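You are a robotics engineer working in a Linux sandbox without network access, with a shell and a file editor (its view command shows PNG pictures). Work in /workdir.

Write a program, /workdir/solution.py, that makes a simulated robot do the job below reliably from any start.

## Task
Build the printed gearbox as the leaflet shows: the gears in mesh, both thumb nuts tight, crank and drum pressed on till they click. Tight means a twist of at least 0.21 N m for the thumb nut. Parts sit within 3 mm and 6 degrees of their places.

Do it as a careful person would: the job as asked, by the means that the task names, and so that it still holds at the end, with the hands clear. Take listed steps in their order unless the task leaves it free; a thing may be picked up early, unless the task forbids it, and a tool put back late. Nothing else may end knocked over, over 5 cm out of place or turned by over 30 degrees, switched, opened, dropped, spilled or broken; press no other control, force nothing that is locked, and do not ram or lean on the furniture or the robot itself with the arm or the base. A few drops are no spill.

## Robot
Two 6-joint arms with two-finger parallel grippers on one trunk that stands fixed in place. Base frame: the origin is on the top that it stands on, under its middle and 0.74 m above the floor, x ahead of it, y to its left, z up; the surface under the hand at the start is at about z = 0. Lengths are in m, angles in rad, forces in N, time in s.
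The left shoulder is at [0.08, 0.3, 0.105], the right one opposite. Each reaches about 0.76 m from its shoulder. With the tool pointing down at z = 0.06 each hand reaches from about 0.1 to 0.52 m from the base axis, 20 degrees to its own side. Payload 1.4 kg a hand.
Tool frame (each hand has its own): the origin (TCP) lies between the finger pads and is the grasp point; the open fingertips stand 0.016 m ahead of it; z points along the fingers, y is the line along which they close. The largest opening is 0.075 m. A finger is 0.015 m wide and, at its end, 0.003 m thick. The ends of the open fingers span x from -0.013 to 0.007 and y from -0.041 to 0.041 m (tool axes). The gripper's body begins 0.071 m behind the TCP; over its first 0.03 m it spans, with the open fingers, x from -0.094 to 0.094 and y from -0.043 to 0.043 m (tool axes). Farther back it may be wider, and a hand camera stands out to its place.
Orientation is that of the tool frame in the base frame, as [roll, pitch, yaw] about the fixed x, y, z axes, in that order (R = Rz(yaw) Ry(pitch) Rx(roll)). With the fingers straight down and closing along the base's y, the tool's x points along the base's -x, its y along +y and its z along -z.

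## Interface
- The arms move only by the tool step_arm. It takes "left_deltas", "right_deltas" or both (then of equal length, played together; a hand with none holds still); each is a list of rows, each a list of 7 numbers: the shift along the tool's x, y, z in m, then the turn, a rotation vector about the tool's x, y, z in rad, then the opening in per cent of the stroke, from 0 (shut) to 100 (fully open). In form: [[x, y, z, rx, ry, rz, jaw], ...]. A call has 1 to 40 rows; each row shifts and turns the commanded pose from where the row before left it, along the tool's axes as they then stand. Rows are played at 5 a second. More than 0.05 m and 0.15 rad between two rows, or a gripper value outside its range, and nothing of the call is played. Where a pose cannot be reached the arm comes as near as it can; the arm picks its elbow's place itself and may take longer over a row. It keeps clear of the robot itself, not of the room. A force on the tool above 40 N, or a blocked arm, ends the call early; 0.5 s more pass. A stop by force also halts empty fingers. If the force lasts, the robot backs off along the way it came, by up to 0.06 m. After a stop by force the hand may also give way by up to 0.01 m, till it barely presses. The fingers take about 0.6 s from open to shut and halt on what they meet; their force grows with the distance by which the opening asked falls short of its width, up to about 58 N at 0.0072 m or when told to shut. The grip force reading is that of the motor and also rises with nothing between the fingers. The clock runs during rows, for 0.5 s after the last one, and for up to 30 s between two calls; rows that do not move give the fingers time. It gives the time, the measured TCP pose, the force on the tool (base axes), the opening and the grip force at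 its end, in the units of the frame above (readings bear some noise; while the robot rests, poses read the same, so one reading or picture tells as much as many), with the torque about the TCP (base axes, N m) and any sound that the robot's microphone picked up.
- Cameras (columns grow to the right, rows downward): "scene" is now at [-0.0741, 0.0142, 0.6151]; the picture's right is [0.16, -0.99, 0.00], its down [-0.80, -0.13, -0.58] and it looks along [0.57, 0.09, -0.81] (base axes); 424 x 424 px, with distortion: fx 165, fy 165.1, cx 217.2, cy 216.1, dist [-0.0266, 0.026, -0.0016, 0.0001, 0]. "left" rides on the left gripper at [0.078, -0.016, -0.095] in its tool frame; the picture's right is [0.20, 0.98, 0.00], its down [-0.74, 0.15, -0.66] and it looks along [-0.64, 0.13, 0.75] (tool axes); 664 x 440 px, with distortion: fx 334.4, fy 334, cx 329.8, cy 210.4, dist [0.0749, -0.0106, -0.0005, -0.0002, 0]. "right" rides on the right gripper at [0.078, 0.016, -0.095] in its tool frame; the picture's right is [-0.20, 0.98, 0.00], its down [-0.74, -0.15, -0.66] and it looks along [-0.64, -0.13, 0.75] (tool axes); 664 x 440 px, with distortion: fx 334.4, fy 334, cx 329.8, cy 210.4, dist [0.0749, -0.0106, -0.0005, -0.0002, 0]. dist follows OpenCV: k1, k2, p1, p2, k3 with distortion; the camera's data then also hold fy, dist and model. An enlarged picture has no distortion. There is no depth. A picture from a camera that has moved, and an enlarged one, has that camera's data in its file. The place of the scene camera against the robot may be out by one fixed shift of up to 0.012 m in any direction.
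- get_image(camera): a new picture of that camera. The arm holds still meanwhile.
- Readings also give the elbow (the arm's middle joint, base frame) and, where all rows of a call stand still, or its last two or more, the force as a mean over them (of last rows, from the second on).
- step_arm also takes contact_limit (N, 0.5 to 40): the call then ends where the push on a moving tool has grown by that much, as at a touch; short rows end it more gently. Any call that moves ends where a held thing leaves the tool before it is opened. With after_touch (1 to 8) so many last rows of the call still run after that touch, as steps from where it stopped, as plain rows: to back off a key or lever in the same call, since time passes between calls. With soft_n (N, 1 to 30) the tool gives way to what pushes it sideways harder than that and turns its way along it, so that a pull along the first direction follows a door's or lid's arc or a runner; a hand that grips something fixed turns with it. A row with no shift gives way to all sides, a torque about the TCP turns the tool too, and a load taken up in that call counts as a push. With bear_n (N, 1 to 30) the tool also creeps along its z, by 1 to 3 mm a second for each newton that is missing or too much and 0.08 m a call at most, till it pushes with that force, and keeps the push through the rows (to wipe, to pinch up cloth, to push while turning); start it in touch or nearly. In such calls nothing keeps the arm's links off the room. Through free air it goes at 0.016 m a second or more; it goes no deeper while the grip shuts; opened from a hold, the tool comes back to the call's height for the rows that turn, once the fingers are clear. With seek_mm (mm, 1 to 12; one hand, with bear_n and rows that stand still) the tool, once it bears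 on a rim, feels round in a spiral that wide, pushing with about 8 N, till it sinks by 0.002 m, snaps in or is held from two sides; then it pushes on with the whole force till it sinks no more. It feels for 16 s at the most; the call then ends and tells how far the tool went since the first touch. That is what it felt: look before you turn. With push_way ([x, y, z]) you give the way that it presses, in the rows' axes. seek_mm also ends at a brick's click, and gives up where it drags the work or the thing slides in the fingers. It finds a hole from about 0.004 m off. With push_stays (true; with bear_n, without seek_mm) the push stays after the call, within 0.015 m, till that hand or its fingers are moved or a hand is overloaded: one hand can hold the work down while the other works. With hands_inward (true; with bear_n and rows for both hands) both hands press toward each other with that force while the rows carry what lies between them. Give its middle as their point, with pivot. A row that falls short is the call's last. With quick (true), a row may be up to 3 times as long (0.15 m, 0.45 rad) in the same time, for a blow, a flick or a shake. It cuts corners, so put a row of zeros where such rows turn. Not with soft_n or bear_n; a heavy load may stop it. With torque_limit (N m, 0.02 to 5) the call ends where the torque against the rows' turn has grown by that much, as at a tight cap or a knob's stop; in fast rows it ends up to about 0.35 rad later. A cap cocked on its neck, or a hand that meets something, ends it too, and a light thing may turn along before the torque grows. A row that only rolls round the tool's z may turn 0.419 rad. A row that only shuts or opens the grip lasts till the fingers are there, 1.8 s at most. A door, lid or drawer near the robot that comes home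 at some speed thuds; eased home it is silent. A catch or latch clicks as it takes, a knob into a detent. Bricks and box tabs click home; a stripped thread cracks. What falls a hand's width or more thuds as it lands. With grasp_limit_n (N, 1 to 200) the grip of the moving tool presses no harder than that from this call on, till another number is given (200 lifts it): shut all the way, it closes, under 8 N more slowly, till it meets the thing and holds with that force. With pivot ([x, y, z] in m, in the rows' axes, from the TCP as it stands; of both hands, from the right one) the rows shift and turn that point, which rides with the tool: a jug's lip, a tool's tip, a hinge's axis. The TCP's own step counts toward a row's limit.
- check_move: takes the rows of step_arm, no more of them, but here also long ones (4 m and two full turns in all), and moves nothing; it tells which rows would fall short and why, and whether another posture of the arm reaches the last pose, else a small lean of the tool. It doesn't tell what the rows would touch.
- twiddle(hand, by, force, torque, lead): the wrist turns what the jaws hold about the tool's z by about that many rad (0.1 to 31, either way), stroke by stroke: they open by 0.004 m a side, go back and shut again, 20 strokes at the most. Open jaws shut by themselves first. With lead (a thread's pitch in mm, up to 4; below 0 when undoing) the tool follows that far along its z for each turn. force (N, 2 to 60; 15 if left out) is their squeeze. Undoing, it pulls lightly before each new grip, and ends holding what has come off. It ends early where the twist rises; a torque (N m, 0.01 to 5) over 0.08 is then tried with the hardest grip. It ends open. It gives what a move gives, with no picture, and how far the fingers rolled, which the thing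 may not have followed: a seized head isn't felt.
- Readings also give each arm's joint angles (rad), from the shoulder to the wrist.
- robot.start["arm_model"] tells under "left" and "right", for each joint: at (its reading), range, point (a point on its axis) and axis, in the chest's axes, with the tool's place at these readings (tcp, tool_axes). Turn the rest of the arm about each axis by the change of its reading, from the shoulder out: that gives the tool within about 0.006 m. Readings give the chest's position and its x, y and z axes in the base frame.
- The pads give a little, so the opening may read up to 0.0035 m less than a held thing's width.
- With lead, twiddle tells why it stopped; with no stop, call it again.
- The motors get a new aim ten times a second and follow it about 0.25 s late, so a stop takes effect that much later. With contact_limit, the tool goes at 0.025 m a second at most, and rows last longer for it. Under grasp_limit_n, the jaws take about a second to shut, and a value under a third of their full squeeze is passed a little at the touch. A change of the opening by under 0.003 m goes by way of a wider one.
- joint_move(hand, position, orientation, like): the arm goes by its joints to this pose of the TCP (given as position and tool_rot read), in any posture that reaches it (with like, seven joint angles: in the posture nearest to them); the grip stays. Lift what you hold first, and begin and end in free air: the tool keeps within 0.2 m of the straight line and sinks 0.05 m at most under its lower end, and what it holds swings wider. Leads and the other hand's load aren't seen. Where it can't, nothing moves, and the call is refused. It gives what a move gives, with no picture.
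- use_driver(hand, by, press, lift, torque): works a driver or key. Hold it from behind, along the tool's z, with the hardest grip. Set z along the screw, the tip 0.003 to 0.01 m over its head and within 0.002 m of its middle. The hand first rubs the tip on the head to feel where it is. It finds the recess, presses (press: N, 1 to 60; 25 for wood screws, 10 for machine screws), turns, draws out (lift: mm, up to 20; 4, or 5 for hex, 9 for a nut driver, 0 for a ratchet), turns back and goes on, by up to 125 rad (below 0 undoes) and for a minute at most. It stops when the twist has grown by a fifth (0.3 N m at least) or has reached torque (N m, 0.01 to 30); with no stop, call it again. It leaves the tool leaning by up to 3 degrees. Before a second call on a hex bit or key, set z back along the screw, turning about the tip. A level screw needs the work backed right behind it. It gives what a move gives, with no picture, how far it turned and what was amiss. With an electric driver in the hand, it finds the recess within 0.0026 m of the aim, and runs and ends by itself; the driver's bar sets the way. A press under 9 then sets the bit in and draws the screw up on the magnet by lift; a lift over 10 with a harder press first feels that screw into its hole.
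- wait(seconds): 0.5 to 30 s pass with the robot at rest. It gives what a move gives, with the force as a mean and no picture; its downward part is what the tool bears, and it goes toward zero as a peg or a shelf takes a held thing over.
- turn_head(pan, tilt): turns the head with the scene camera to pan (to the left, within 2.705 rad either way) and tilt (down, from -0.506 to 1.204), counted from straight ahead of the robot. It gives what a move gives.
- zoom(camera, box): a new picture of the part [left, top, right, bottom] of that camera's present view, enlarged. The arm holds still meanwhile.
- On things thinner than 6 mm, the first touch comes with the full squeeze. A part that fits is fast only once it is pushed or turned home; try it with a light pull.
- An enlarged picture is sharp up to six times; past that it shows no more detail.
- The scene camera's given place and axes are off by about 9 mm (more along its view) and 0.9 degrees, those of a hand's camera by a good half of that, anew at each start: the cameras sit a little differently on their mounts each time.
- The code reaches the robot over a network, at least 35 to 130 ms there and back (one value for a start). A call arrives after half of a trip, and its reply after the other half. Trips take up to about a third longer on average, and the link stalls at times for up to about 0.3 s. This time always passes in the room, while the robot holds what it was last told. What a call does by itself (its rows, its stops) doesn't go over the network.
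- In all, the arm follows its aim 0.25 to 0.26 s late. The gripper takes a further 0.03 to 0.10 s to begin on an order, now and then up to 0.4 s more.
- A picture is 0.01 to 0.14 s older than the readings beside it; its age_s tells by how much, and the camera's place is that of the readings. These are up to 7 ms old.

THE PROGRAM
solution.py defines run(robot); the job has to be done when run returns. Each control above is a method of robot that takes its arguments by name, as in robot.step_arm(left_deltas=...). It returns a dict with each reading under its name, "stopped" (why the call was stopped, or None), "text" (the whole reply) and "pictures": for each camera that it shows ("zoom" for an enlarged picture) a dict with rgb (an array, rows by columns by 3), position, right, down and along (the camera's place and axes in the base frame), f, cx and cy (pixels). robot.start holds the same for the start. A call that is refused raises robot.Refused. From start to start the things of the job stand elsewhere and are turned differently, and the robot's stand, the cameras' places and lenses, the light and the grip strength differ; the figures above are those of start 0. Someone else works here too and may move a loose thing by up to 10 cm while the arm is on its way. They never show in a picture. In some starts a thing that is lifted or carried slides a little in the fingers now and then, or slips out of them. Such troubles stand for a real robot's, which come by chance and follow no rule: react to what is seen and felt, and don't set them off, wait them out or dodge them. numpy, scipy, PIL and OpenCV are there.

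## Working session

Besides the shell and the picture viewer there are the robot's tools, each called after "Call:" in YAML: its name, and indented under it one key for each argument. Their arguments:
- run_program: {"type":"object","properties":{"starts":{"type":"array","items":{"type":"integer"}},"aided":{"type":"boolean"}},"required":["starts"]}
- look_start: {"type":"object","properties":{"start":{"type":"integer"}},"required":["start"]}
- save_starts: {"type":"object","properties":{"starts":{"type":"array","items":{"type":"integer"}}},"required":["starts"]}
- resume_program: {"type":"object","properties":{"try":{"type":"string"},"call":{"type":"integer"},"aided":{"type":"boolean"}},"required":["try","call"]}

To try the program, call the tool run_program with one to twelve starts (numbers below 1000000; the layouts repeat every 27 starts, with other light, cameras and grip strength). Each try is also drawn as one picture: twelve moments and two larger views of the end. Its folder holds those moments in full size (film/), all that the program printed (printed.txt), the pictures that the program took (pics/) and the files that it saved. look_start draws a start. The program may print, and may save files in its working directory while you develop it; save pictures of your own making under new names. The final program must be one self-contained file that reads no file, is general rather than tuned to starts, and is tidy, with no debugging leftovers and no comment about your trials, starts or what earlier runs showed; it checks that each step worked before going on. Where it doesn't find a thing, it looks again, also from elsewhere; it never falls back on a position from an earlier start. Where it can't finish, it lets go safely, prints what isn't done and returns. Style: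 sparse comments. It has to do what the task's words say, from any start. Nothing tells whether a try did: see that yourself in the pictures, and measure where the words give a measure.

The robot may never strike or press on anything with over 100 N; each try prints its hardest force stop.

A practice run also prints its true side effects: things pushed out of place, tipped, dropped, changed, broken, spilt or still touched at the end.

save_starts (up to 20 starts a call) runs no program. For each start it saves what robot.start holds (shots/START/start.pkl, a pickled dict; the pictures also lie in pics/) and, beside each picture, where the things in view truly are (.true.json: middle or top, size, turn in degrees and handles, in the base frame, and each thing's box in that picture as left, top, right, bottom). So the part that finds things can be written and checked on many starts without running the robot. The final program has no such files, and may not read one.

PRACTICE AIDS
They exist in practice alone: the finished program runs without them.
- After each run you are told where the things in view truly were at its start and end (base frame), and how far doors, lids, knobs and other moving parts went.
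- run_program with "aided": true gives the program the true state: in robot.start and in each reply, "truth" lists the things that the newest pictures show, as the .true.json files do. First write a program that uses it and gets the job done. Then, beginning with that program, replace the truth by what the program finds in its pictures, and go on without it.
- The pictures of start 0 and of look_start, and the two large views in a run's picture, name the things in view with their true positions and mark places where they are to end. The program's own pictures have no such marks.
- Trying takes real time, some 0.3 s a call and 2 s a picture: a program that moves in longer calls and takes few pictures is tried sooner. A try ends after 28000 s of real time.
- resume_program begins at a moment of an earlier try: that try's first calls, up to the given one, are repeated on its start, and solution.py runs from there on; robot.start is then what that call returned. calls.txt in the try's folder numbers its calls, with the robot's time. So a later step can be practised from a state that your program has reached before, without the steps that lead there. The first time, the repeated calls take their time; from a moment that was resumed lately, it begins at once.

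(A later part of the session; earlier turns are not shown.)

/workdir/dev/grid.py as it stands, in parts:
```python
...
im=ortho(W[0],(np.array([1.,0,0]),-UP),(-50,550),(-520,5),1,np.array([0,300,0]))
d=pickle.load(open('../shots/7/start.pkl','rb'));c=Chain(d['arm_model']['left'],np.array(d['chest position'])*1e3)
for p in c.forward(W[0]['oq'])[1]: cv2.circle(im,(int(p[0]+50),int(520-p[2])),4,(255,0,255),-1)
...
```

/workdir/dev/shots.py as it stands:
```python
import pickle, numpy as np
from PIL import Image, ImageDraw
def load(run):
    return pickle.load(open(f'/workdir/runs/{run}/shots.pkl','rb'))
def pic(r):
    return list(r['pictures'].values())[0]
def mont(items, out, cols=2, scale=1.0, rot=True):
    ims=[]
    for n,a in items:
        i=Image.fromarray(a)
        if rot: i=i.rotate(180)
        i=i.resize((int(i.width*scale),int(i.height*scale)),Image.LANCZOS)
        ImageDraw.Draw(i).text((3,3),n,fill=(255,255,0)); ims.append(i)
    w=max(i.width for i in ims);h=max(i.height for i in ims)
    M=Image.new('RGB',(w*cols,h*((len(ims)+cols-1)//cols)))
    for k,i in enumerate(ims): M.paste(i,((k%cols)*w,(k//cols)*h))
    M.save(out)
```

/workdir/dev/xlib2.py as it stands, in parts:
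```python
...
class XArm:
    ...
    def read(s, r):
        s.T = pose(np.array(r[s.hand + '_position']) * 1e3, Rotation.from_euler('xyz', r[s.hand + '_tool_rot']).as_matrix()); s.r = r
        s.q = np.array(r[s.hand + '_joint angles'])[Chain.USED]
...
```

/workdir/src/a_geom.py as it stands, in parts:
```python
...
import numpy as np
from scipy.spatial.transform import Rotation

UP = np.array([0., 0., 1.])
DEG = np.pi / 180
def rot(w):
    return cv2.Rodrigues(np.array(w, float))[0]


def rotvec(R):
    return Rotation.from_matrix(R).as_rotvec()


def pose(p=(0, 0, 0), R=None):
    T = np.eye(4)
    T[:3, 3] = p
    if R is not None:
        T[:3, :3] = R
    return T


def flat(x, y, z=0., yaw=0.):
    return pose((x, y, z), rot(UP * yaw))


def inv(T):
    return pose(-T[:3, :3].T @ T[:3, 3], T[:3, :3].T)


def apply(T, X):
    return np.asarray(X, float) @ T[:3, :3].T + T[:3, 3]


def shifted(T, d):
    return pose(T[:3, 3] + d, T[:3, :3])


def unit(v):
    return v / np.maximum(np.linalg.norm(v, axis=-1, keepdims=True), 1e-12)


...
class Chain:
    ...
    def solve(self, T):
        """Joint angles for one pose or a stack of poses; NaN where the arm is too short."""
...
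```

View /workdir/pics/a.png

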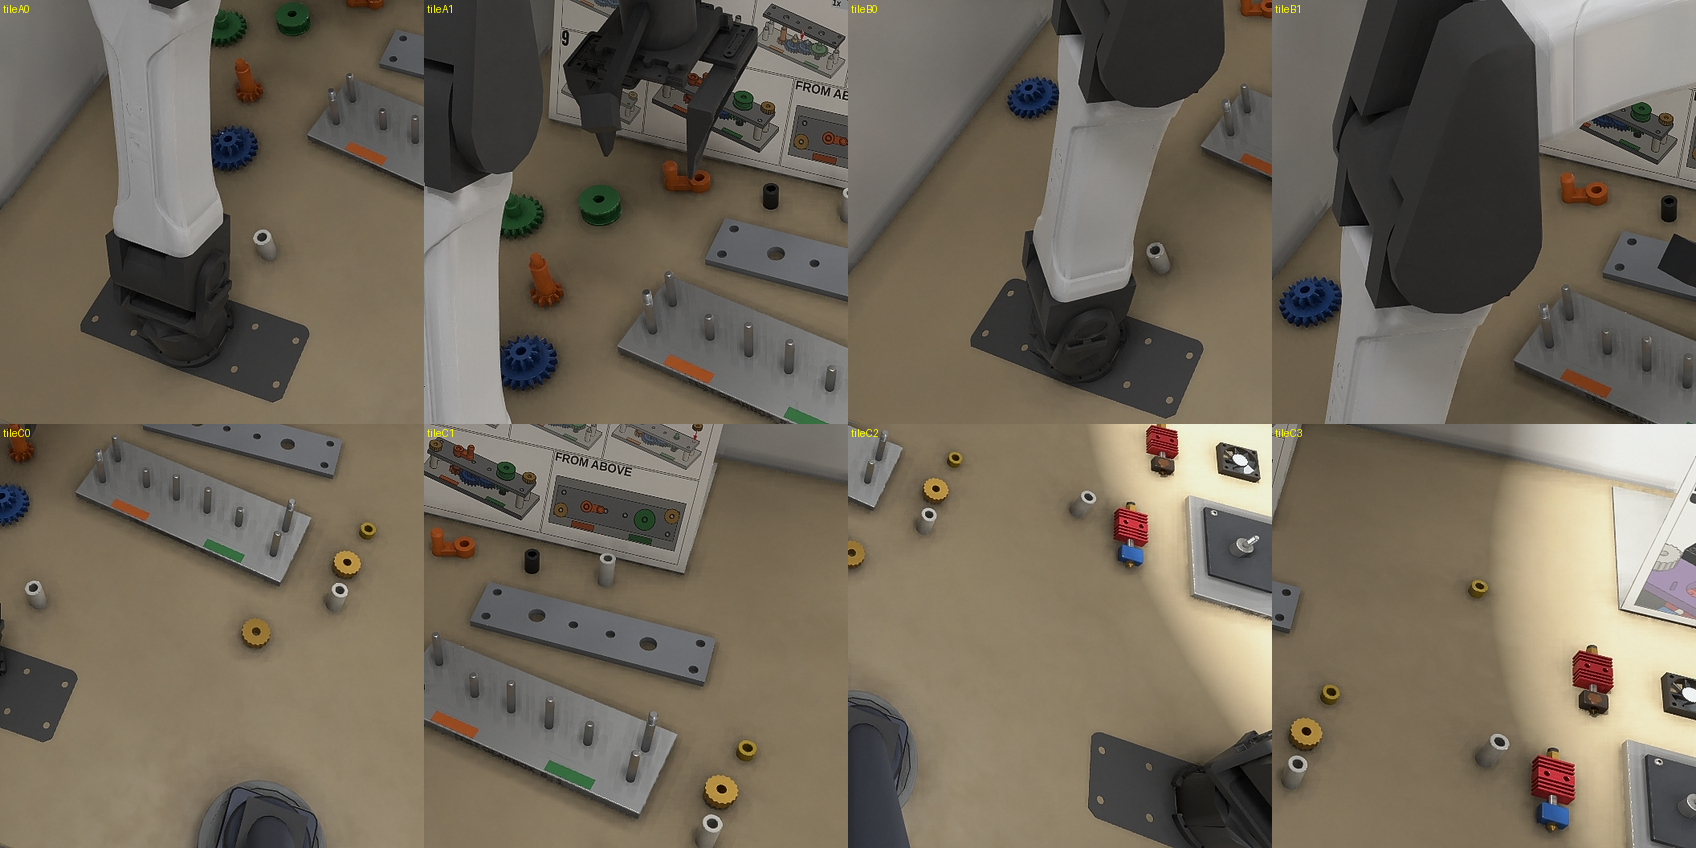

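```bash
cd /workdir
cat > src/b_vision.py <<'EOF'


# Log chroma (R/G, B/G) of each material against that of the table.
HUES = {'grey': (-.11, .21), 'yellow': (.10, -.93), 'brass': (.15, -.58), 'orange': (.58, -.60),
        'green': (-.75, -.30), 'blue': (-.52, .73)}
COLOURS = ['table', 'white', 'black', *HUES]


def ramp(x, low, high):
    return np.clip((x - low) / (high - low), 0, 1)


def sample(image, P):
    P = P.astype(np.float32)
    return cv2.remap(image, P[..., 0], P[..., 1], cv2.INTER_LINEAR, borderMode=cv2.BORDER_REPLICATE)


class View:
    """An undistorted picture, the pose of its camera, and the pixels that are of no use."""

    def __init__(self, picture, table=(.12, -.23)):
        self.rgb, self.f, self.centre = picture['rgb'], picture['f'], np.array([picture['cx'], picture['cy']])
        axes = np.array([picture['right'], picture['down'], picture['along']]).T
        self.camera = pose(np.array(picture['position']) * 1e3, Rotation.from_matrix(axes).as_matrix())
        self.size = np.array(self.rgb.shape[1::-1])
        self.sharp = cv2.GaussianBlur(self.rgb.astype(np.float32), (0, 0), .6)
        log = np.log(cv2.GaussianBlur(self.sharp, (0, 0), .8) + 4)
        chroma, level = log[..., [0, 2]] - log[..., 1:2], log.mean(2)
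        self.table = np.array(table, np.float32)
        few = chroma[::5, ::5].reshape(-1, 2)
        for width in (.08, .06, .05, .05):
            near = np.linalg.norm(few - self.table, axis=1) < width
            if near.mean() > .08:
                self.table = few[near].mean(0)
        self.chroma, self.maps = chroma - self.table, {}
        weight = self.colour('table')
        small = [cv2.GaussianBlur(cv2.resize(a, None, fx=.125, fy=.125, interpolation=cv2.INTER_AREA), (0, 0), 4)
                 for a in (weight * level, weight)]
        mean = (weight * level).sum() / weight.sum() if weight.mean() > .02 else 4.5
        self.level = level - cv2.resize((small[0] + .01 * mean) / (small[1] + .01), tuple(map(int, self.size))).astype(np.float32)
        self.blind = np.zeros(self.rgb.shape[:2], np.uint8)

    def colour(self, name):
        """How well each pixel matches a material, from 0 to 1."""
        if name not in self.maps:
            if name == 'table':
                p = ramp(np.linalg.norm(self.chroma, axis=2), .16, .09)
            elif name == 'white':
                p = self.colour('grey') * ramp(self.level, -.45, -.15)
            elif name == 'black':
                p = (1 - self.colour('table')) * ramp(np.linalg.norm(self.chroma - np.float32(HUES['grey']), axis=2), .4, .25) * ramp(self.level, -.2, -.45)
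            else:
                hue = np.float32(HUES[name])
                along = self.chroma @ unit(hue)
                across = np.abs(self.chroma @ unit(hue[::-1] * np.float32([1, -1])))
                size = np.linalg.norm(hue)
                p = ramp(along, .3 * size, .65 * size) * ramp(across - .3 * along, .12, .04)
                if name == 'grey':
                    p = p * ramp(along, .6, .45)
            self.maps[name] = p.astype(np.float32)
        return self.maps[name]

    def project(self, X):
        return X[..., :2] / np.maximum(X[..., 2:], 5) * self.f + self.centre

    def pixel(self, X):
        return self.project(apply(inv(self.camera), X))

    def ground(self, P, z=0.):
        """Where the rays through the pixels P meet the height z."""
        P = np.asarray(P, float)
        rays = np.concatenate([(P - self.centre) / self.f, np.ones_like(P[..., :1])], -1) @ self.camera[:3, :3].T
        return self.camera[:3, 3] + rays * (z - self.camera[2, 3]) / np.minimum(rays[..., 2:], -1e-3)

    def paint(self, mask, hulls, T, value=1):
        M = inv(self.camera) @ T
        for vertices in hulls:
            X = apply(M, vertices)
            if X[:, 2].max() > 20:
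                P = np.round(np.clip(self.project(X), -2e4, 2e4) * 16).astype(np.int32)
                cv2.fillConvexPoly(mask, cv2.convexHull(P), value, shift=4)
        return mask

    def hide(self, hulls, T, margin):
        """Marks what stands in the way as blind, with a margin in pixels."""
        mask = self.paint(np.zeros_like(self.blind), hulls, T)
        self.blind |= cv2.distanceTransform(1 - mask, cv2.DIST_L2, 3) <= margin

    def usable(self, P, border=3):
        inside = ((P > border) & (P < self.size - 1 - border)).all(-1)
        x, y = np.moveaxis(np.clip(np.round(P), 0, self.size - 1).astype(int), -1, 0)
        return inside & (self.blind[y, x] == 0)


class Shape:
    """Convex solids (vertices, colour, whether their creases show) and flat outlines (points, colour within)."""

    def __init__(self, solids, outlines=()):
        self.solids, self.outlines = list(solids), list(outlines)
        self.hulls = [np.array(s[0], float) for s in self.solids]
        self.colours = np.array([COLOURS.index(s[1]) if s[1] else -1 for s in self.solids])
        edges, planes = [], []
        for vertices, colour, (_, _, creases) in zip(self.hulls, self.colours, self.solids):
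            hull = ConvexHull(vertices)
            planes.append(hull.equations[np.unique(hull.equations.round(3), axis=0, return_index=True)[1]])
            i, k = np.nonzero(hull.neighbors > np.arange(len(hull.neighbors))[:, None])
            n1, n2 = hull.equations[i, :3], hull.equations[hull.neighbors[i, k], :3]
            a, b = vertices[hull.simplices[i, (k + 1) % 3]], vertices[hull.simplices[i, (k + 2) % 3]]
            bend = (n1 * n2).sum(1)
            edges.append(np.c_[a, b, n1, n2, creases & (bend < .5), np.full(len(a), colour), np.zeros(len(a))][bend < .99999])
        for points, colour in self.outlines:
            a = np.array(points, float)
            b = np.roll(a, -1, 0)
            out = unit(np.cross(b - a, UP))
            edges.append(np.c_[a, b, UP + 0 * a, out, np.zeros(len(a)), np.full(len(a), COLOURS.index(colour) if colour else -1), np.ones(len(a))])
        self.edges = np.vstack(edges)
        self.planes, self.first = np.vstack(planes).astype(np.float32), np.cumsum([0] + [len(p) for p in planes[:-1]])
        self.vertices = np.vstack(self.hulls)
        self.middle = (self.vertices.min(0) + self.vertices.max(0)) / 2
        self.radius = np.linalg.norm(self.vertices - self.middle, axis=1).max()

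    def placed(self, T):
        return Shape([(apply(T, v), *rest) for v, *rest in self.solids], [(apply(T, v), c) for v, c in self.outlines])

    def __add__(self, other):
        return Shape(self.solids + other.solids, self.outlines + other.outlines)

    def crossing(self, X, eye, shrink):
        """Where each ray from the eye (0) through X (1) enters each solid; infinite for a miss."""
        start = (self.planes[:, :3] @ eye + self.planes[:, 3] + shrink).astype(np.float32)
        slope = (X - eye).astype(np.float32) @ self.planes[:, :3].T
        t = -start / np.where(np.abs(slope) < 1e-9, 1e-9, slope)
        enter = np.maximum.reduceat(np.where(slope < 0, t, -np.inf), self.first, axis=1)
        leave = np.minimum.reduceat(np.where(slope < 0, np.inf, t), self.first, axis=1)
        return np.where(enter < leave, enter, np.inf)

    def marks(self, view, T, spacing):
        """Points on the visible edges, their outward normals across the line of sight, and the colour
        within wherever the edge parts it from another one (else -1)."""
        M = inv(view.camera) @ T
        eye, e = inv(M)[:3, 3], self.edges
        front = [((eye - e[:, :3]) * e[:, k:k + 3]).sum(1) > 0 for k in (6, 9)]
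        rim = np.where(e[:, 14] > 0, front[0], front[0] != front[1])
        keep = rim | (front[0] & front[1] & (e[:, 12] > 0))
        e, rim = e[keep], rim[keep]
        ends = [apply(M, e[:, k:k + 3]) for k in (0, 3)]
        depth = np.maximum(np.maximum(ends[0][:, 2], ends[1][:, 2]), 60)
        length = np.linalg.norm(np.cross(e[:, 3:6] - e[:, :3], unit(e[:, :3] - eye)), axis=1) * view.f / depth
        run = np.r_[0, np.cumsum(length)]
        at = np.interp(np.arange(spacing / 2, run[-1], spacing), run, np.arange(len(run)))
        i = at.astype(int)
        e, rim = e[i], rim[i]
        X = e[:, :3] + (e[:, 3:6] - e[:, :3]) * (at - i)[:, None]
        keep = view.usable(view.project(apply(M, X))) & (apply(M, X)[:, 2] > 30)
        e, rim, X = e[keep], rim[keep], X[keep]
        N = unit(np.cross(e[:, 3:6] - e[:, :3], X - eye))
        N *= np.where((N * (e[:, 9:12] + e[:, 6:9] * (1 - e[:, 14:]))).sum(1) < 0, -1, 1)[:, None]
        keep = self.crossing(X + .1 * N, eye, .08).min(1, initial=np.inf) > 1
        e, rim, X, N = e[keep], rim[keep], X[keep], N[keep]
        behind = self.crossing(X + .7 * N, eye, 0)
        same = np.isfinite(behind).any(1) & (self.colours[behind.argmin(1)] == e[:, 13])
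        return X, N, np.where(rim & (~same | (e[:, 14] > 0)), e[:, 13], -1).astype(int)


def find_edges(view, P, n, colour, reach, by_colour):
    """Looks along the normals n from the pixels P for the best edge; gives its offset and its weight."""
    step = max(.5, reach / 16)
    lag = 2 if by_colour else 1
    pad = 6
    k = step * np.arange(-np.ceil(reach / step) - pad, np.ceil(reach / step) + pad + 1)
    Q = P[:, None] + n[:, None] * k[:, None]
    side = n[:, None, ::-1] * [1, -1] * 1.5
    strip = (sample(view.sharp, Q) + sample(view.sharp, Q + side) + sample(view.sharp, Q - side)) / 3
    ahead = lambda a, d: a[:, pad + d:len(k) - pad + d]
    change = ahead(strip, lag) - ahead(strip, -lag)
    grey = change.mean(2, keepdims=True)
    strength = np.sqrt(grey[..., 0] ** 2 + 1.5 * ((change - grey) ** 2).sum(2))
    light = (ahead(strip, 4) + ahead(strip, -4)).mean(2) / 2 + 20
    score = np.tanh(strength / light / .25)
    for c in set(colour) - {-1}:
        p = sample(view.colour(COLOURS[c]), Q[colour == c])
        drop = np.clip((ahead(p, -6) + ahead(p, -3) - ahead(p, 3) - ahead(p, 6)) / 2, 0, 1)
        score[colour == c] = drop * (.3 + score[colour == c]) if by_colour else (.25 + drop) * score[colour == c] * 1.5
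    if by_colour:
        score[colour < 0] = 0
    k = k[pad:-pad]
    rank = score * (1 + 1e-3 * strength) * np.exp(-.5 * (k / (.8 * reach)) ** 2) * ahead(view.usable(Q), 0)
    if not by_colour:
        rank[:, 1:-1] *= (strength[:, 1:-1] >= strength[:, :-2]) & (strength[:, 1:-1] >= strength[:, 2:])
    j, i = 1 + rank[:, 1:-1].argmax(1), np.arange(len(P))
    a, b, c = (strength[i, j + d] for d in (-1, 0, 1))
    offset = k[j] + step * np.clip(.5 * (a - c) / np.minimum(a - 2 * b + c, -1e-6), -.5, .5)
    return offset, np.minimum(2 * score[i, j], 1) * (rank[i, j] > 0)


class Fit:
    """The pose of a shape in a view, found from a guess by its edges.

    The guess is trusted to sigma: turns about the shape's x, y, z (degrees), then shifts along them.
    reach is how far off, in pixels, the guess may lie."""

    def __init__(self, view, shape, guess, sigma, reach, start=None, spacing=5):
        self.T, self.share, self.count, self.cover = guess if start is None else start, 0., 0, np.eye(6) * 1e6
        prior = np.diag(1 / (np.array(sigma) * np.repeat([DEG, 1], 3)) ** 2)
        reaches = [r for r in reach * .62 ** np.arange(12) if r > 3.5] + [3.5, 3, 2.5]
        made = np.inf
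        for reach in reaches:
            if reach < made * .45 or reach == 3:
                X, N, colour = shape.marks(view, self.T, spacing * (2 if reach > 8 else 1))
                made = reach
            if len(X) < 12:
                self.share = 0.
                return
            M = inv(view.camera) @ self.T
            P = view.project(apply(M, X))
            n = unit(view.project(apply(M, X + .1 * N)) - P)
            offset, weight = find_edges(view, P, n, colour, reach, reach > 8)
            Q = P + n * offset[:, None]
            for scale in np.array([.6, .35, .2, .2]) * reach:
                M = inv(view.camera) @ self.T
                Y = apply(M, X)
                miss = ((Q - view.project(Y)) * n).sum(1)
                push = (np.c_[n, -(n * Y[:, :2]).sum(1) / Y[:, 2]] * view.f / Y[:, 2:]) @ M[:3, :3]
                J = np.c_[np.cross(X, push), push]
                w = weight / (1 + (miss / scale) ** 2) ** 2 / scale ** 2 * min(.5, 40 / len(X))
                D = inv(self.T) @ guess
                H = J.T @ (J * w[:, None]) + prior
                d = np.linalg.solve(H, J.T @ (w * miss) + prior @ np.r_[rotvec(D[:3, :3]), D[:3, 3]])
                self.T = self.T @ pose(d[3:], rot(d[:3]))
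        good = weight * (np.abs(miss) < 1.2)
        outer = colour >= 0 if (colour >= 0).sum() > 10 else colour < 99
        self.share, self.count, self.cover = good[outer].mean(), good.sum(), np.linalg.inv(H)
        self.X, self.miss, self.weight, self.colour, self.Q, self.n = X, miss, weight, colour, Q, n

    def spread(self, point):
        """The standard error of a point of the shape."""
        J = np.c_[np.cross(np.eye(3), point).T, np.eye(3)]
        return np.sqrt(np.linalg.eigvalsh(J @ self.cover @ J.T).max())


def match(view, shape, T, colour, radius):
    """Slides the silhouette at T over the picture by up to radius pixels; gives the scores and their pixels."""
    P = view.pixel(apply(T, shape.vertices))
    middle = view.pixel(apply(T, shape.middle))
    span = np.ptp(P, axis=0)
    zoom = min(1., 36 / span.min(), 160 / span.max())
    rim = int(np.clip(.16 * span.min() * zoom, 2, 6))
    corner = P.min(0) - (rim + 1) / zoom
    mask = np.zeros((span * zoom + 2 * rim + 4).astype(int)[::-1], np.uint8)
    for hull in shape.hulls:
        cv2.fillConvexPoly(mask, cv2.convexHull(np.round((view.pixel(apply(T, hull)) - corner) * zoom * 16).astype(np.int32)), 1, shift=4)
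    ring = cv2.dilate(mask, cv2.getStructuringElement(cv2.MORPH_ELLIPSE, (2 * rim + 1,) * 2)) - mask
    play = int(radius * zoom) + 1
    warp = np.c_[np.eye(2) * zoom, play - corner * zoom]
    size = (mask.shape[1] + 2 * play, mask.shape[0] + 2 * play)
    seen = cv2.warpAffine(1 - view.blind.astype(np.float32), warp, size)
    hue = cv2.warpAffine(cv2.blur(view.colour(colour), (int(1 / zoom) | 1,) * 2), warp, size) * seen
    means = []
    for part in (mask, ring):
        kernel = part.astype(np.float32) / part.sum()
        means.append(cv2.matchTemplate(hue, kernel, cv2.TM_CCORR) / np.maximum(cv2.matchTemplate(seen, kernel, cv2.TM_CCORR), .6))
    shift = (np.stack(np.meshgrid(*[np.arange(2 * play + 1)] * 2), -1) - play) / zoom
    return means[0] - means[1], middle + shift
EOF
sed -i 's/^from scipy.spatial.transform import Rotation/from scipy.spatial import ConvexHull\nfrom scipy.spatial.transform import Rotation/' src/a_geom.py
cat > dev/pmodels.py <<'EOF'
from lib import *
def circle(r, z, x=0., y=0., n=48):
    a = np.arange(n) * 2 * np.pi / n
    return np.c_[x + r * np.cos(a), y + r * np.sin(a), np.full(n, z)]
def lathe(profile, x=0., y=0., n=48):
    return np.vstack([circle(r, z, x, y, n) for r, z in profile])
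def rod(r, z0, z1, c0=0., c1=0., x=0., y=0., n=48):
    return lathe([(r - c0, z0), (r, z0 + c0), (r, z1 - c1), (r - c1, z1)], x, y, n)
def teeth(count, sections):
    one = np.array([(r, s * w, z) for r, w, *zs in sections for s in (-1, 1) for z in zs])
    return [apply(flat(0, 0, 0, k * 2 * np.pi / count), one) for k in range(count)]
def cog(n, p, k, z):
    return teeth(n, [(p[k+'root']-1, p[k+'w0'], z+p[k+'a0'], z+p[k+'b0']), (p[k+'mid'], p[k+'w1'], z+p[k+'a1'], z+p[k+'b1']), (p[k+'tip'], p[k+'w2'], z+p[k+'a2'], z+p[k+'b2'])])
def cogp(k, root, mid, tip): return {k+a: b for a, b in dict(root=root, mid=mid, tip=tip, w0=2.2, w1=1.8, w2=.8, a0=1., b0=9., a1=2., b1=8., a2=3., b2=7.).items()}
def tube(h, c): return dict(c=.5, hole=4.6, r=8., h=float(h)), lambda p: Shape([(rod(p['r'], 0, p['h'], p['c'], p['c']), c, False)], [(circle(p['hole'], p['h']), None)])
M = {'pillar': tube(34, 'white'), 'long spacer': tube(22, 'black'), 'short spacer': tube(11, 'yellow'),
 'thumb nut': (dict(r=13.6, c=.5, hole=4., h=14.), lambda p: Shape([(rod(p['r'], 0, p['h'], p['c'], p['c']), 'brass', False)], [(circle(p['hole'], p['h']), None)])),
 'winding drum': (dict(r=20., c=.5, t=3., waist=14., hole=5.3, h=18.), lambda p: Shape([(rod(p['r'], 0, p['t'], p['c'], p['c']), 'green', False), (rod(p['r'], p['h'] - p['t'], p['h'], p['c'], p['c']), 'green', False), (rod(p['waist'], 1, 17), 'green', False)], [(circle(p['hole'], p['h']), None)])),
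 'crank': (dict(r=11., c=.5, hh=12., hole=5.3, L=28., kr=7., h=30., kc=2., aw=7., ah=7.), lambda p: Shape([(rod(p['r'], 0, p['hh'], p['c'], p['c']), 'orange', False), (rod(p['kr'], 0, p['h'], .5, p['kc'], p['L']), 'orange', False), (np.array([(x, y*p['aw'], z) for x in (8, p['L']) for y in (-1, 1) for z in (0, p['ah'])]), 'orange', False)], [(circle(p['hole'], p['hh']), None)])),
 'input pinion': (dict(cogp('s', 9.4, 12.5, 15.), r=8., sh=44., sr=5., h=56., c=1.), lambda p: Shape([(v, 'orange', False) for v in cog(10, p, 's', 0) + [rod(p['sroot'], 0, 10, .3, .3), rod(p['r'], 9, p['sh'], 0, .5), rod(p['sr'], 40, p['h'], 0, p['c'])]])),
 'output gear': (dict(cogp('b', 21.9, 25., 27.2), t=10., r=8., sh=22., sr=5., h=34., c=1.), lambda p: Shape([(v, 'green', False) for v in cog(20, p, 'b', 0) + [rod(p['broot'], 0, p['t'], .3, .3), rod(p['r'], 9, p['sh'], 0, .5), rod(p['sr'], 20, p['h'], 0, p['c'])]])),
 'double gear': (dict(cogp('b', 21.9, 25., 27.2), **cogp('s', 9.4, 12.5, 15.), t=10., h=22., hole=4.6, ph=0.), lambda p: Shape([(v, 'blue', False) for v in cog(20, p, 'b', 0) + [apply(flat(0,0,0,p['ph']*DEG),v) for v in cog(10, p, 's', 11)] + [rod(p['broot'], 0, p['t'], .3, .3), rod(p['sroot'], 9, p['h'], 0, .3)]], [(circle(p['hole'], p['h']), None)])),
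}
COL = {'pillar': 'white', 'long spacer': 'black', 'short spacer': 'yellow', 'thumb nut': 'brass', 'winding drum': 'green', 'crank': 'orange', 'input pinion': 'orange', 'output gear': 'green', 'double gear': 'blue'}
EOF
cat > dev/lib.py <<'EOF'
import os, glob
os.environ['OMP_NUM_THREADS']='1'; os.environ['OPENBLAS_NUM_THREADS']='1'
for _f in sorted(glob.glob('/workdir/src/[a-y]_*.py')): exec(compile(open(_f).read(), _f, 'exec'))
from shots import load, pic, mont
import pickle, time, sys
np.set_printoptions(precision=2, suppress=True, linewidth=200)
RUNS=['007_start1','007_start6','007_start8','008_start3','008_start12','008_start13','008_start16']
def show(view, fits, scale=1, crop=None, gamma=.7):
    im = cv2.resize((255*(view.rgb/255.)**gamma).astype(np.uint8), None, fx=scale, fy=scale, interpolation=cv2.INTER_CUBIC)
    b = cv2.resize(view.blind, im.shape[1::-1]) > 0; im[b] = im[b] * .7 + np.array([50, 0, 0])
    allp=[]
    for f in fits:
        if not hasattr(f, 'X'): continue
        P = view.pixel(apply(f.T, f.X)); allp.append(P)
        for p, m, w, c in zip(P, f.miss, f.weight, f.colour):
            col = (255, 0, 0) if abs(m) > 1.2 or w < .2 else (0, 255, 255) if c >= 0 else (255, 255, 0)
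            x, y = np.round((p + .5) * scale - .5).astype(int); im[max(y,0):y + 2, max(x,0):x + 2] = col
    if crop and allp:
        P = np.vstack(allp) * scale; c = (P.min(0) + P.max(0)) / 2
        im = cv2.getRectSubPix(im, (crop, crop), (float(int(c[0])), float(int(c[1]))))
    return im
EOF
cat > dev/m_parts.py <<'EOF'
from pmodels import *
def first(name, r, shape):
    v = View(pic(r)); t = r['thing']; G = flat(t['centre'][0]*1e3, t['centre'][1]*1e3, 0, t['yaw']*DEG)
    if name == 'crank': G = G @ pose((-12, 0, 0))
    sc, P = match(v, shape, G, COL[name], 200); j = np.unravel_index(sc.argmax(), sc.shape)
    G = shifted(G, v.ground(P[j], shape.middle[2]) - apply(G, shape.middle))
    spins = {'double gear': np.arange(6)*6, 'output gear': np.arange(3)*6, 'input pinion': np.arange(4)*9}.get(name, [0])
    fs = [Fit(v, shape, G @ flat(0,0,0,s*DEG), (3,3,8,8,8,8), 10 if len(spins)>1 else 16) for s in spins]
    return v, max(fs, key=lambda f: f.count), sc.max(), t
if __name__ == '__main__':
    D = {}
    for run in RUNS:
        for n, r in load(run):
            if n == 'part' and r['thing']['name'] in M: D.setdefault(r['thing']['name'], []).append(r)
    out = {}; ims = []
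    for name, (p, make) in M.items():
        shape = make(p); t0 = time.time(); out[name] = [first(name, r, shape) for r in D[name][:9]]
        print(name, '%.2fs' % ((time.time()-t0)/len(out[name])), 'match', np.array([o[2] for o in out[name]]), 'share', np.array([o[1].share for o in out[name]]))
        ims.append((name, show(out[name][1][0], [out[name][1][1]], 1.5, 450)))
    pickle.dump({k: [(o[0].__dict__, o[1].T, o[1].share, o[3]) for o in v] for k, v in out.items()}, open('m_parts.pkl', 'wb'))
    mont(ims, '../pics/a.png', 3)
EOF
cd dev; python3 m_parts.py
```

```text
Traceback (most recent call last):
  File "/workdir/dev/m_parts.py", line 17, in <module>
    shape = make(p); t0 = time.time(); out[name] = [first(name, r, shape) for r in D[name][:9]]
                                                    ~~~~~^^^^^^^^^^^^^^^^
  File "/workdir/dev/m_parts.py", line 5, in first
    sc, P = match(v, shape, G, COL[name], 200); j = np.unravel_index(sc.argmax(), sc.shape)
            ~~~~~^^^^^^^^^^^^^^^^^^^^^^^^^^^^^
  File "/workdir/src/b_vision.py", line 261, in match
    means.append(cv2.matchTemplate(hue, kernel, cv2.TM_CCORR) / np.maximum(cv2.matchTemplate(seen, kernel, cv2.TM_CCORR), .6))
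                 ~~~~~~~~~~~~~~~~~^^^^^^^^^^^^^^^^^^^^^^^^^^^
cv2.error: OpenCV(4.12.0) /io/opencv/modules/imgproc/src/templmatch.cpp:1168: error: (-215:Assertion failed) (depth == CV_8U || depth == CV_32F) && type == _templ.type() && _img.dims() <= 2 in function 'matchTemplate'
```

```bash
cd /workdir/dev; sed -i 's/kernel = part.astype(np.float32) \/ part.sum()/kernel = (part \/ part.sum()).astype(np.float32)/' ../src/b_vision.py; python3 m_parts.py
```

```text
Traceback (most recent call last):
  File "/workdir/dev/m_parts.py", line 17, in <module>
    shape = make(p); t0 = time.time(); out[name] = [first(name, r, shape) for r in D[name][:9]]
                                                    ~~~~~^^^^^^^^^^^^^^^^
  File "/workdir/dev/m_parts.py", line 8, in first
    fs = [Fit(v, shape, G @ flat(0,0,0,s*DEG), (3,3,8,8,8,8), 10 if len(spins)>1 else 16) for s in spins]
          ~~~^^^^^^^^^^^^^^^^^^^^^^^^^^^^^^^^^^^^^^^^^^^^^^^^^^^^^^^^^^^^^^^^^^^^^^^^^^^^
  File "/workdir/src/b_vision.py", line 217, in __init__
    offset, weight = find_edges(view, P, n, colour, reach, reach > 8)
                     ~~~~~~~~~~^^^^^^^^^^^^^^^^^^^^^^^^^^^^^^^^^^^^^^
  File "/workdir/src/b_vision.py", line 187, in find_edges
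    rank = score * (1 + 1e-3 * strength) * np.exp(-.5 * (k / (.8 * reach)) ** 2) * ahead(view.usable(Q), 0)
           ~~~~~~~~~~~~~~~~~~~~~~~~~~~~~~~~~~~~~~~~~~~~~~~~~~~~~~~~~~~~~~~~~~~~~~^~~~~~~~~~~~~~~~~~~~~~~~~~
ValueError: operands could not be broadcast together with shapes (26,33) (26,21) 
```

View /workdir/pics/a.png

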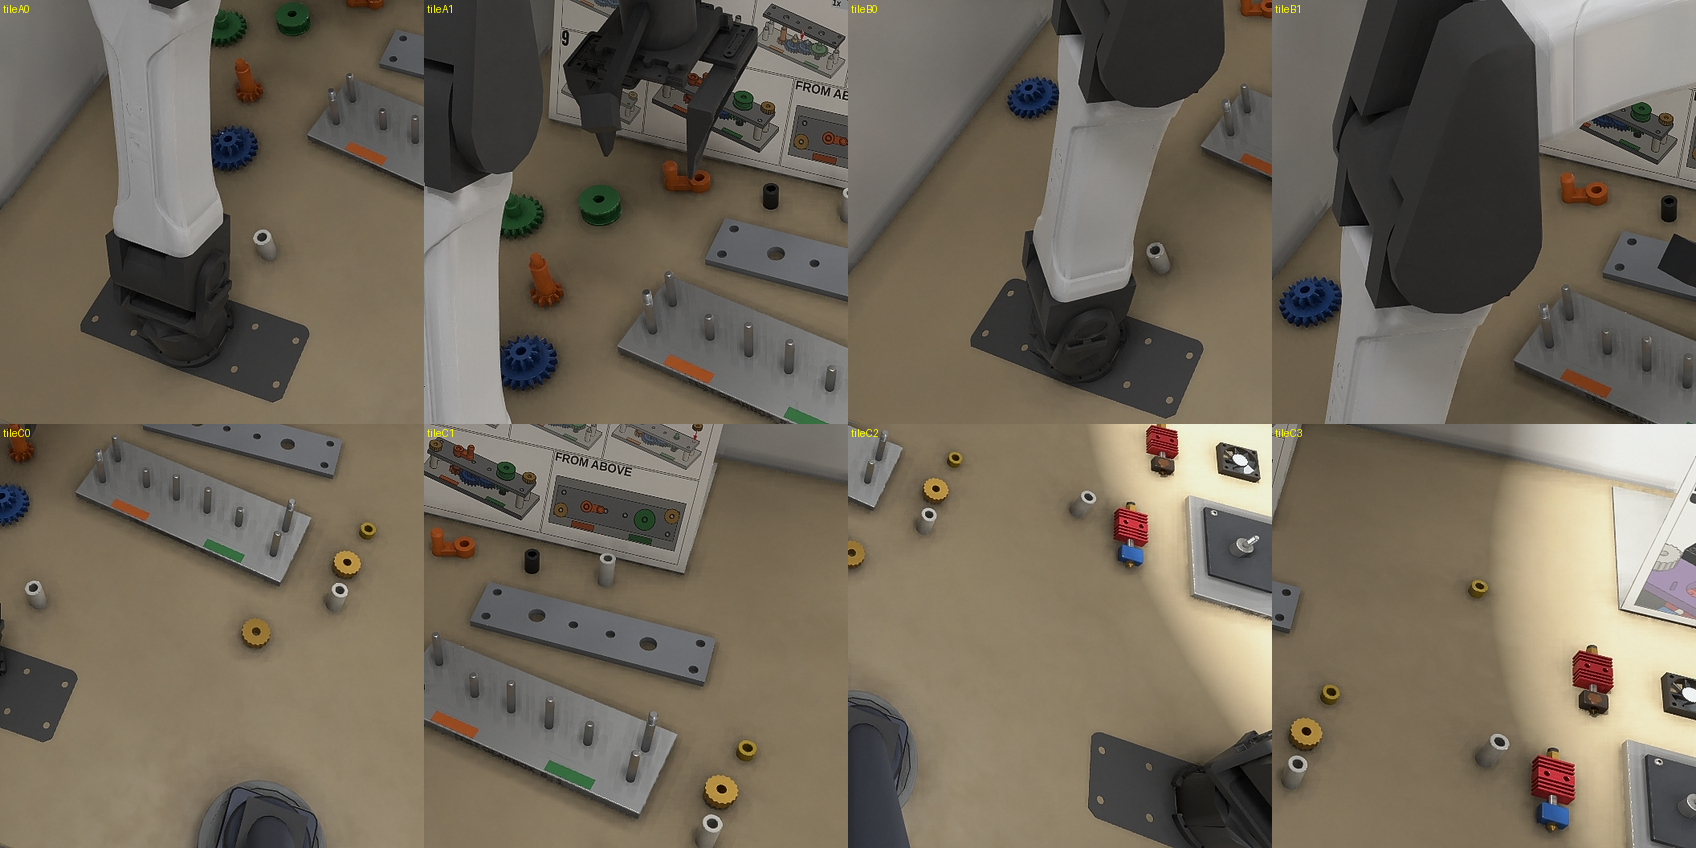

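```bash
cd /workdir/dev; sed -i 's/ahead = lambda a, d: a\[:, pad + d:len(k) - pad + d\]/ahead = lambda a, d: a[:, pad + d:a.shape[1] - pad + d]/' ../src/b_vision.py; python3 m_parts.py
```

```text
pillar 0.13s match [0.56 0.66 0.67 0.67 0.55 0.68 0.54 0.61 0.68] share [0.29 0.92 0.97 0.86 0.74 0.88 0.83 0.82 0.82]
long spacer 0.12s match [0.48 0.22 0.29 0.29 0.09 0.11 0.14] share [0.7  0.66 0.63 0.65 0.18 0.63 0.58]
short spacer 0.13s match [0.83 0.85 0.82 0.78 0.92 0.81 0.92 0.91 0.88] share [1.   0.94 0.93 0.98 0.98 0.96 0.97 0.92 1.  ]
thumb nut 0.17s match [0.78 0.89 0.82 0.83 0.79 0.81 0.9  0.9  0.87] share [0.37 0.35 0.31 0.36 0.33 0.36 0.4  0.35 0.36]
winding drum 0.14s match [0.95 0.95 0.91 0.93 0.92 0.92] share [0.99 1.   1.   0.96 0.99 0.98]
crank 0.16s match [0.86 0.85 0.83 0.88 0.86 0.86 0.7 ] share [0.66 0.77 0.86 0.78 0.84 0.82 0.82]
input pinion 0.35s match [0.84 0.86 0.88 0.86 0.85 0.76] share [0.67 0.61 0.6  0.63 0.66 0.46]
output gear 0.32s match [0.77 0.8  0.81 0.8  0.79 0.05 0.9 ] share [0.8  0.66 0.67 0.72 0.68 0.01 0.68]
double gear 0.74s match [0.79 0.8  0.79 0.79 0.8  0.8  0.8  0.82 0.8 ] share [0.73 0.76 0.7  0.4  0.73 0.78 0.75 0.72 0.75]
```

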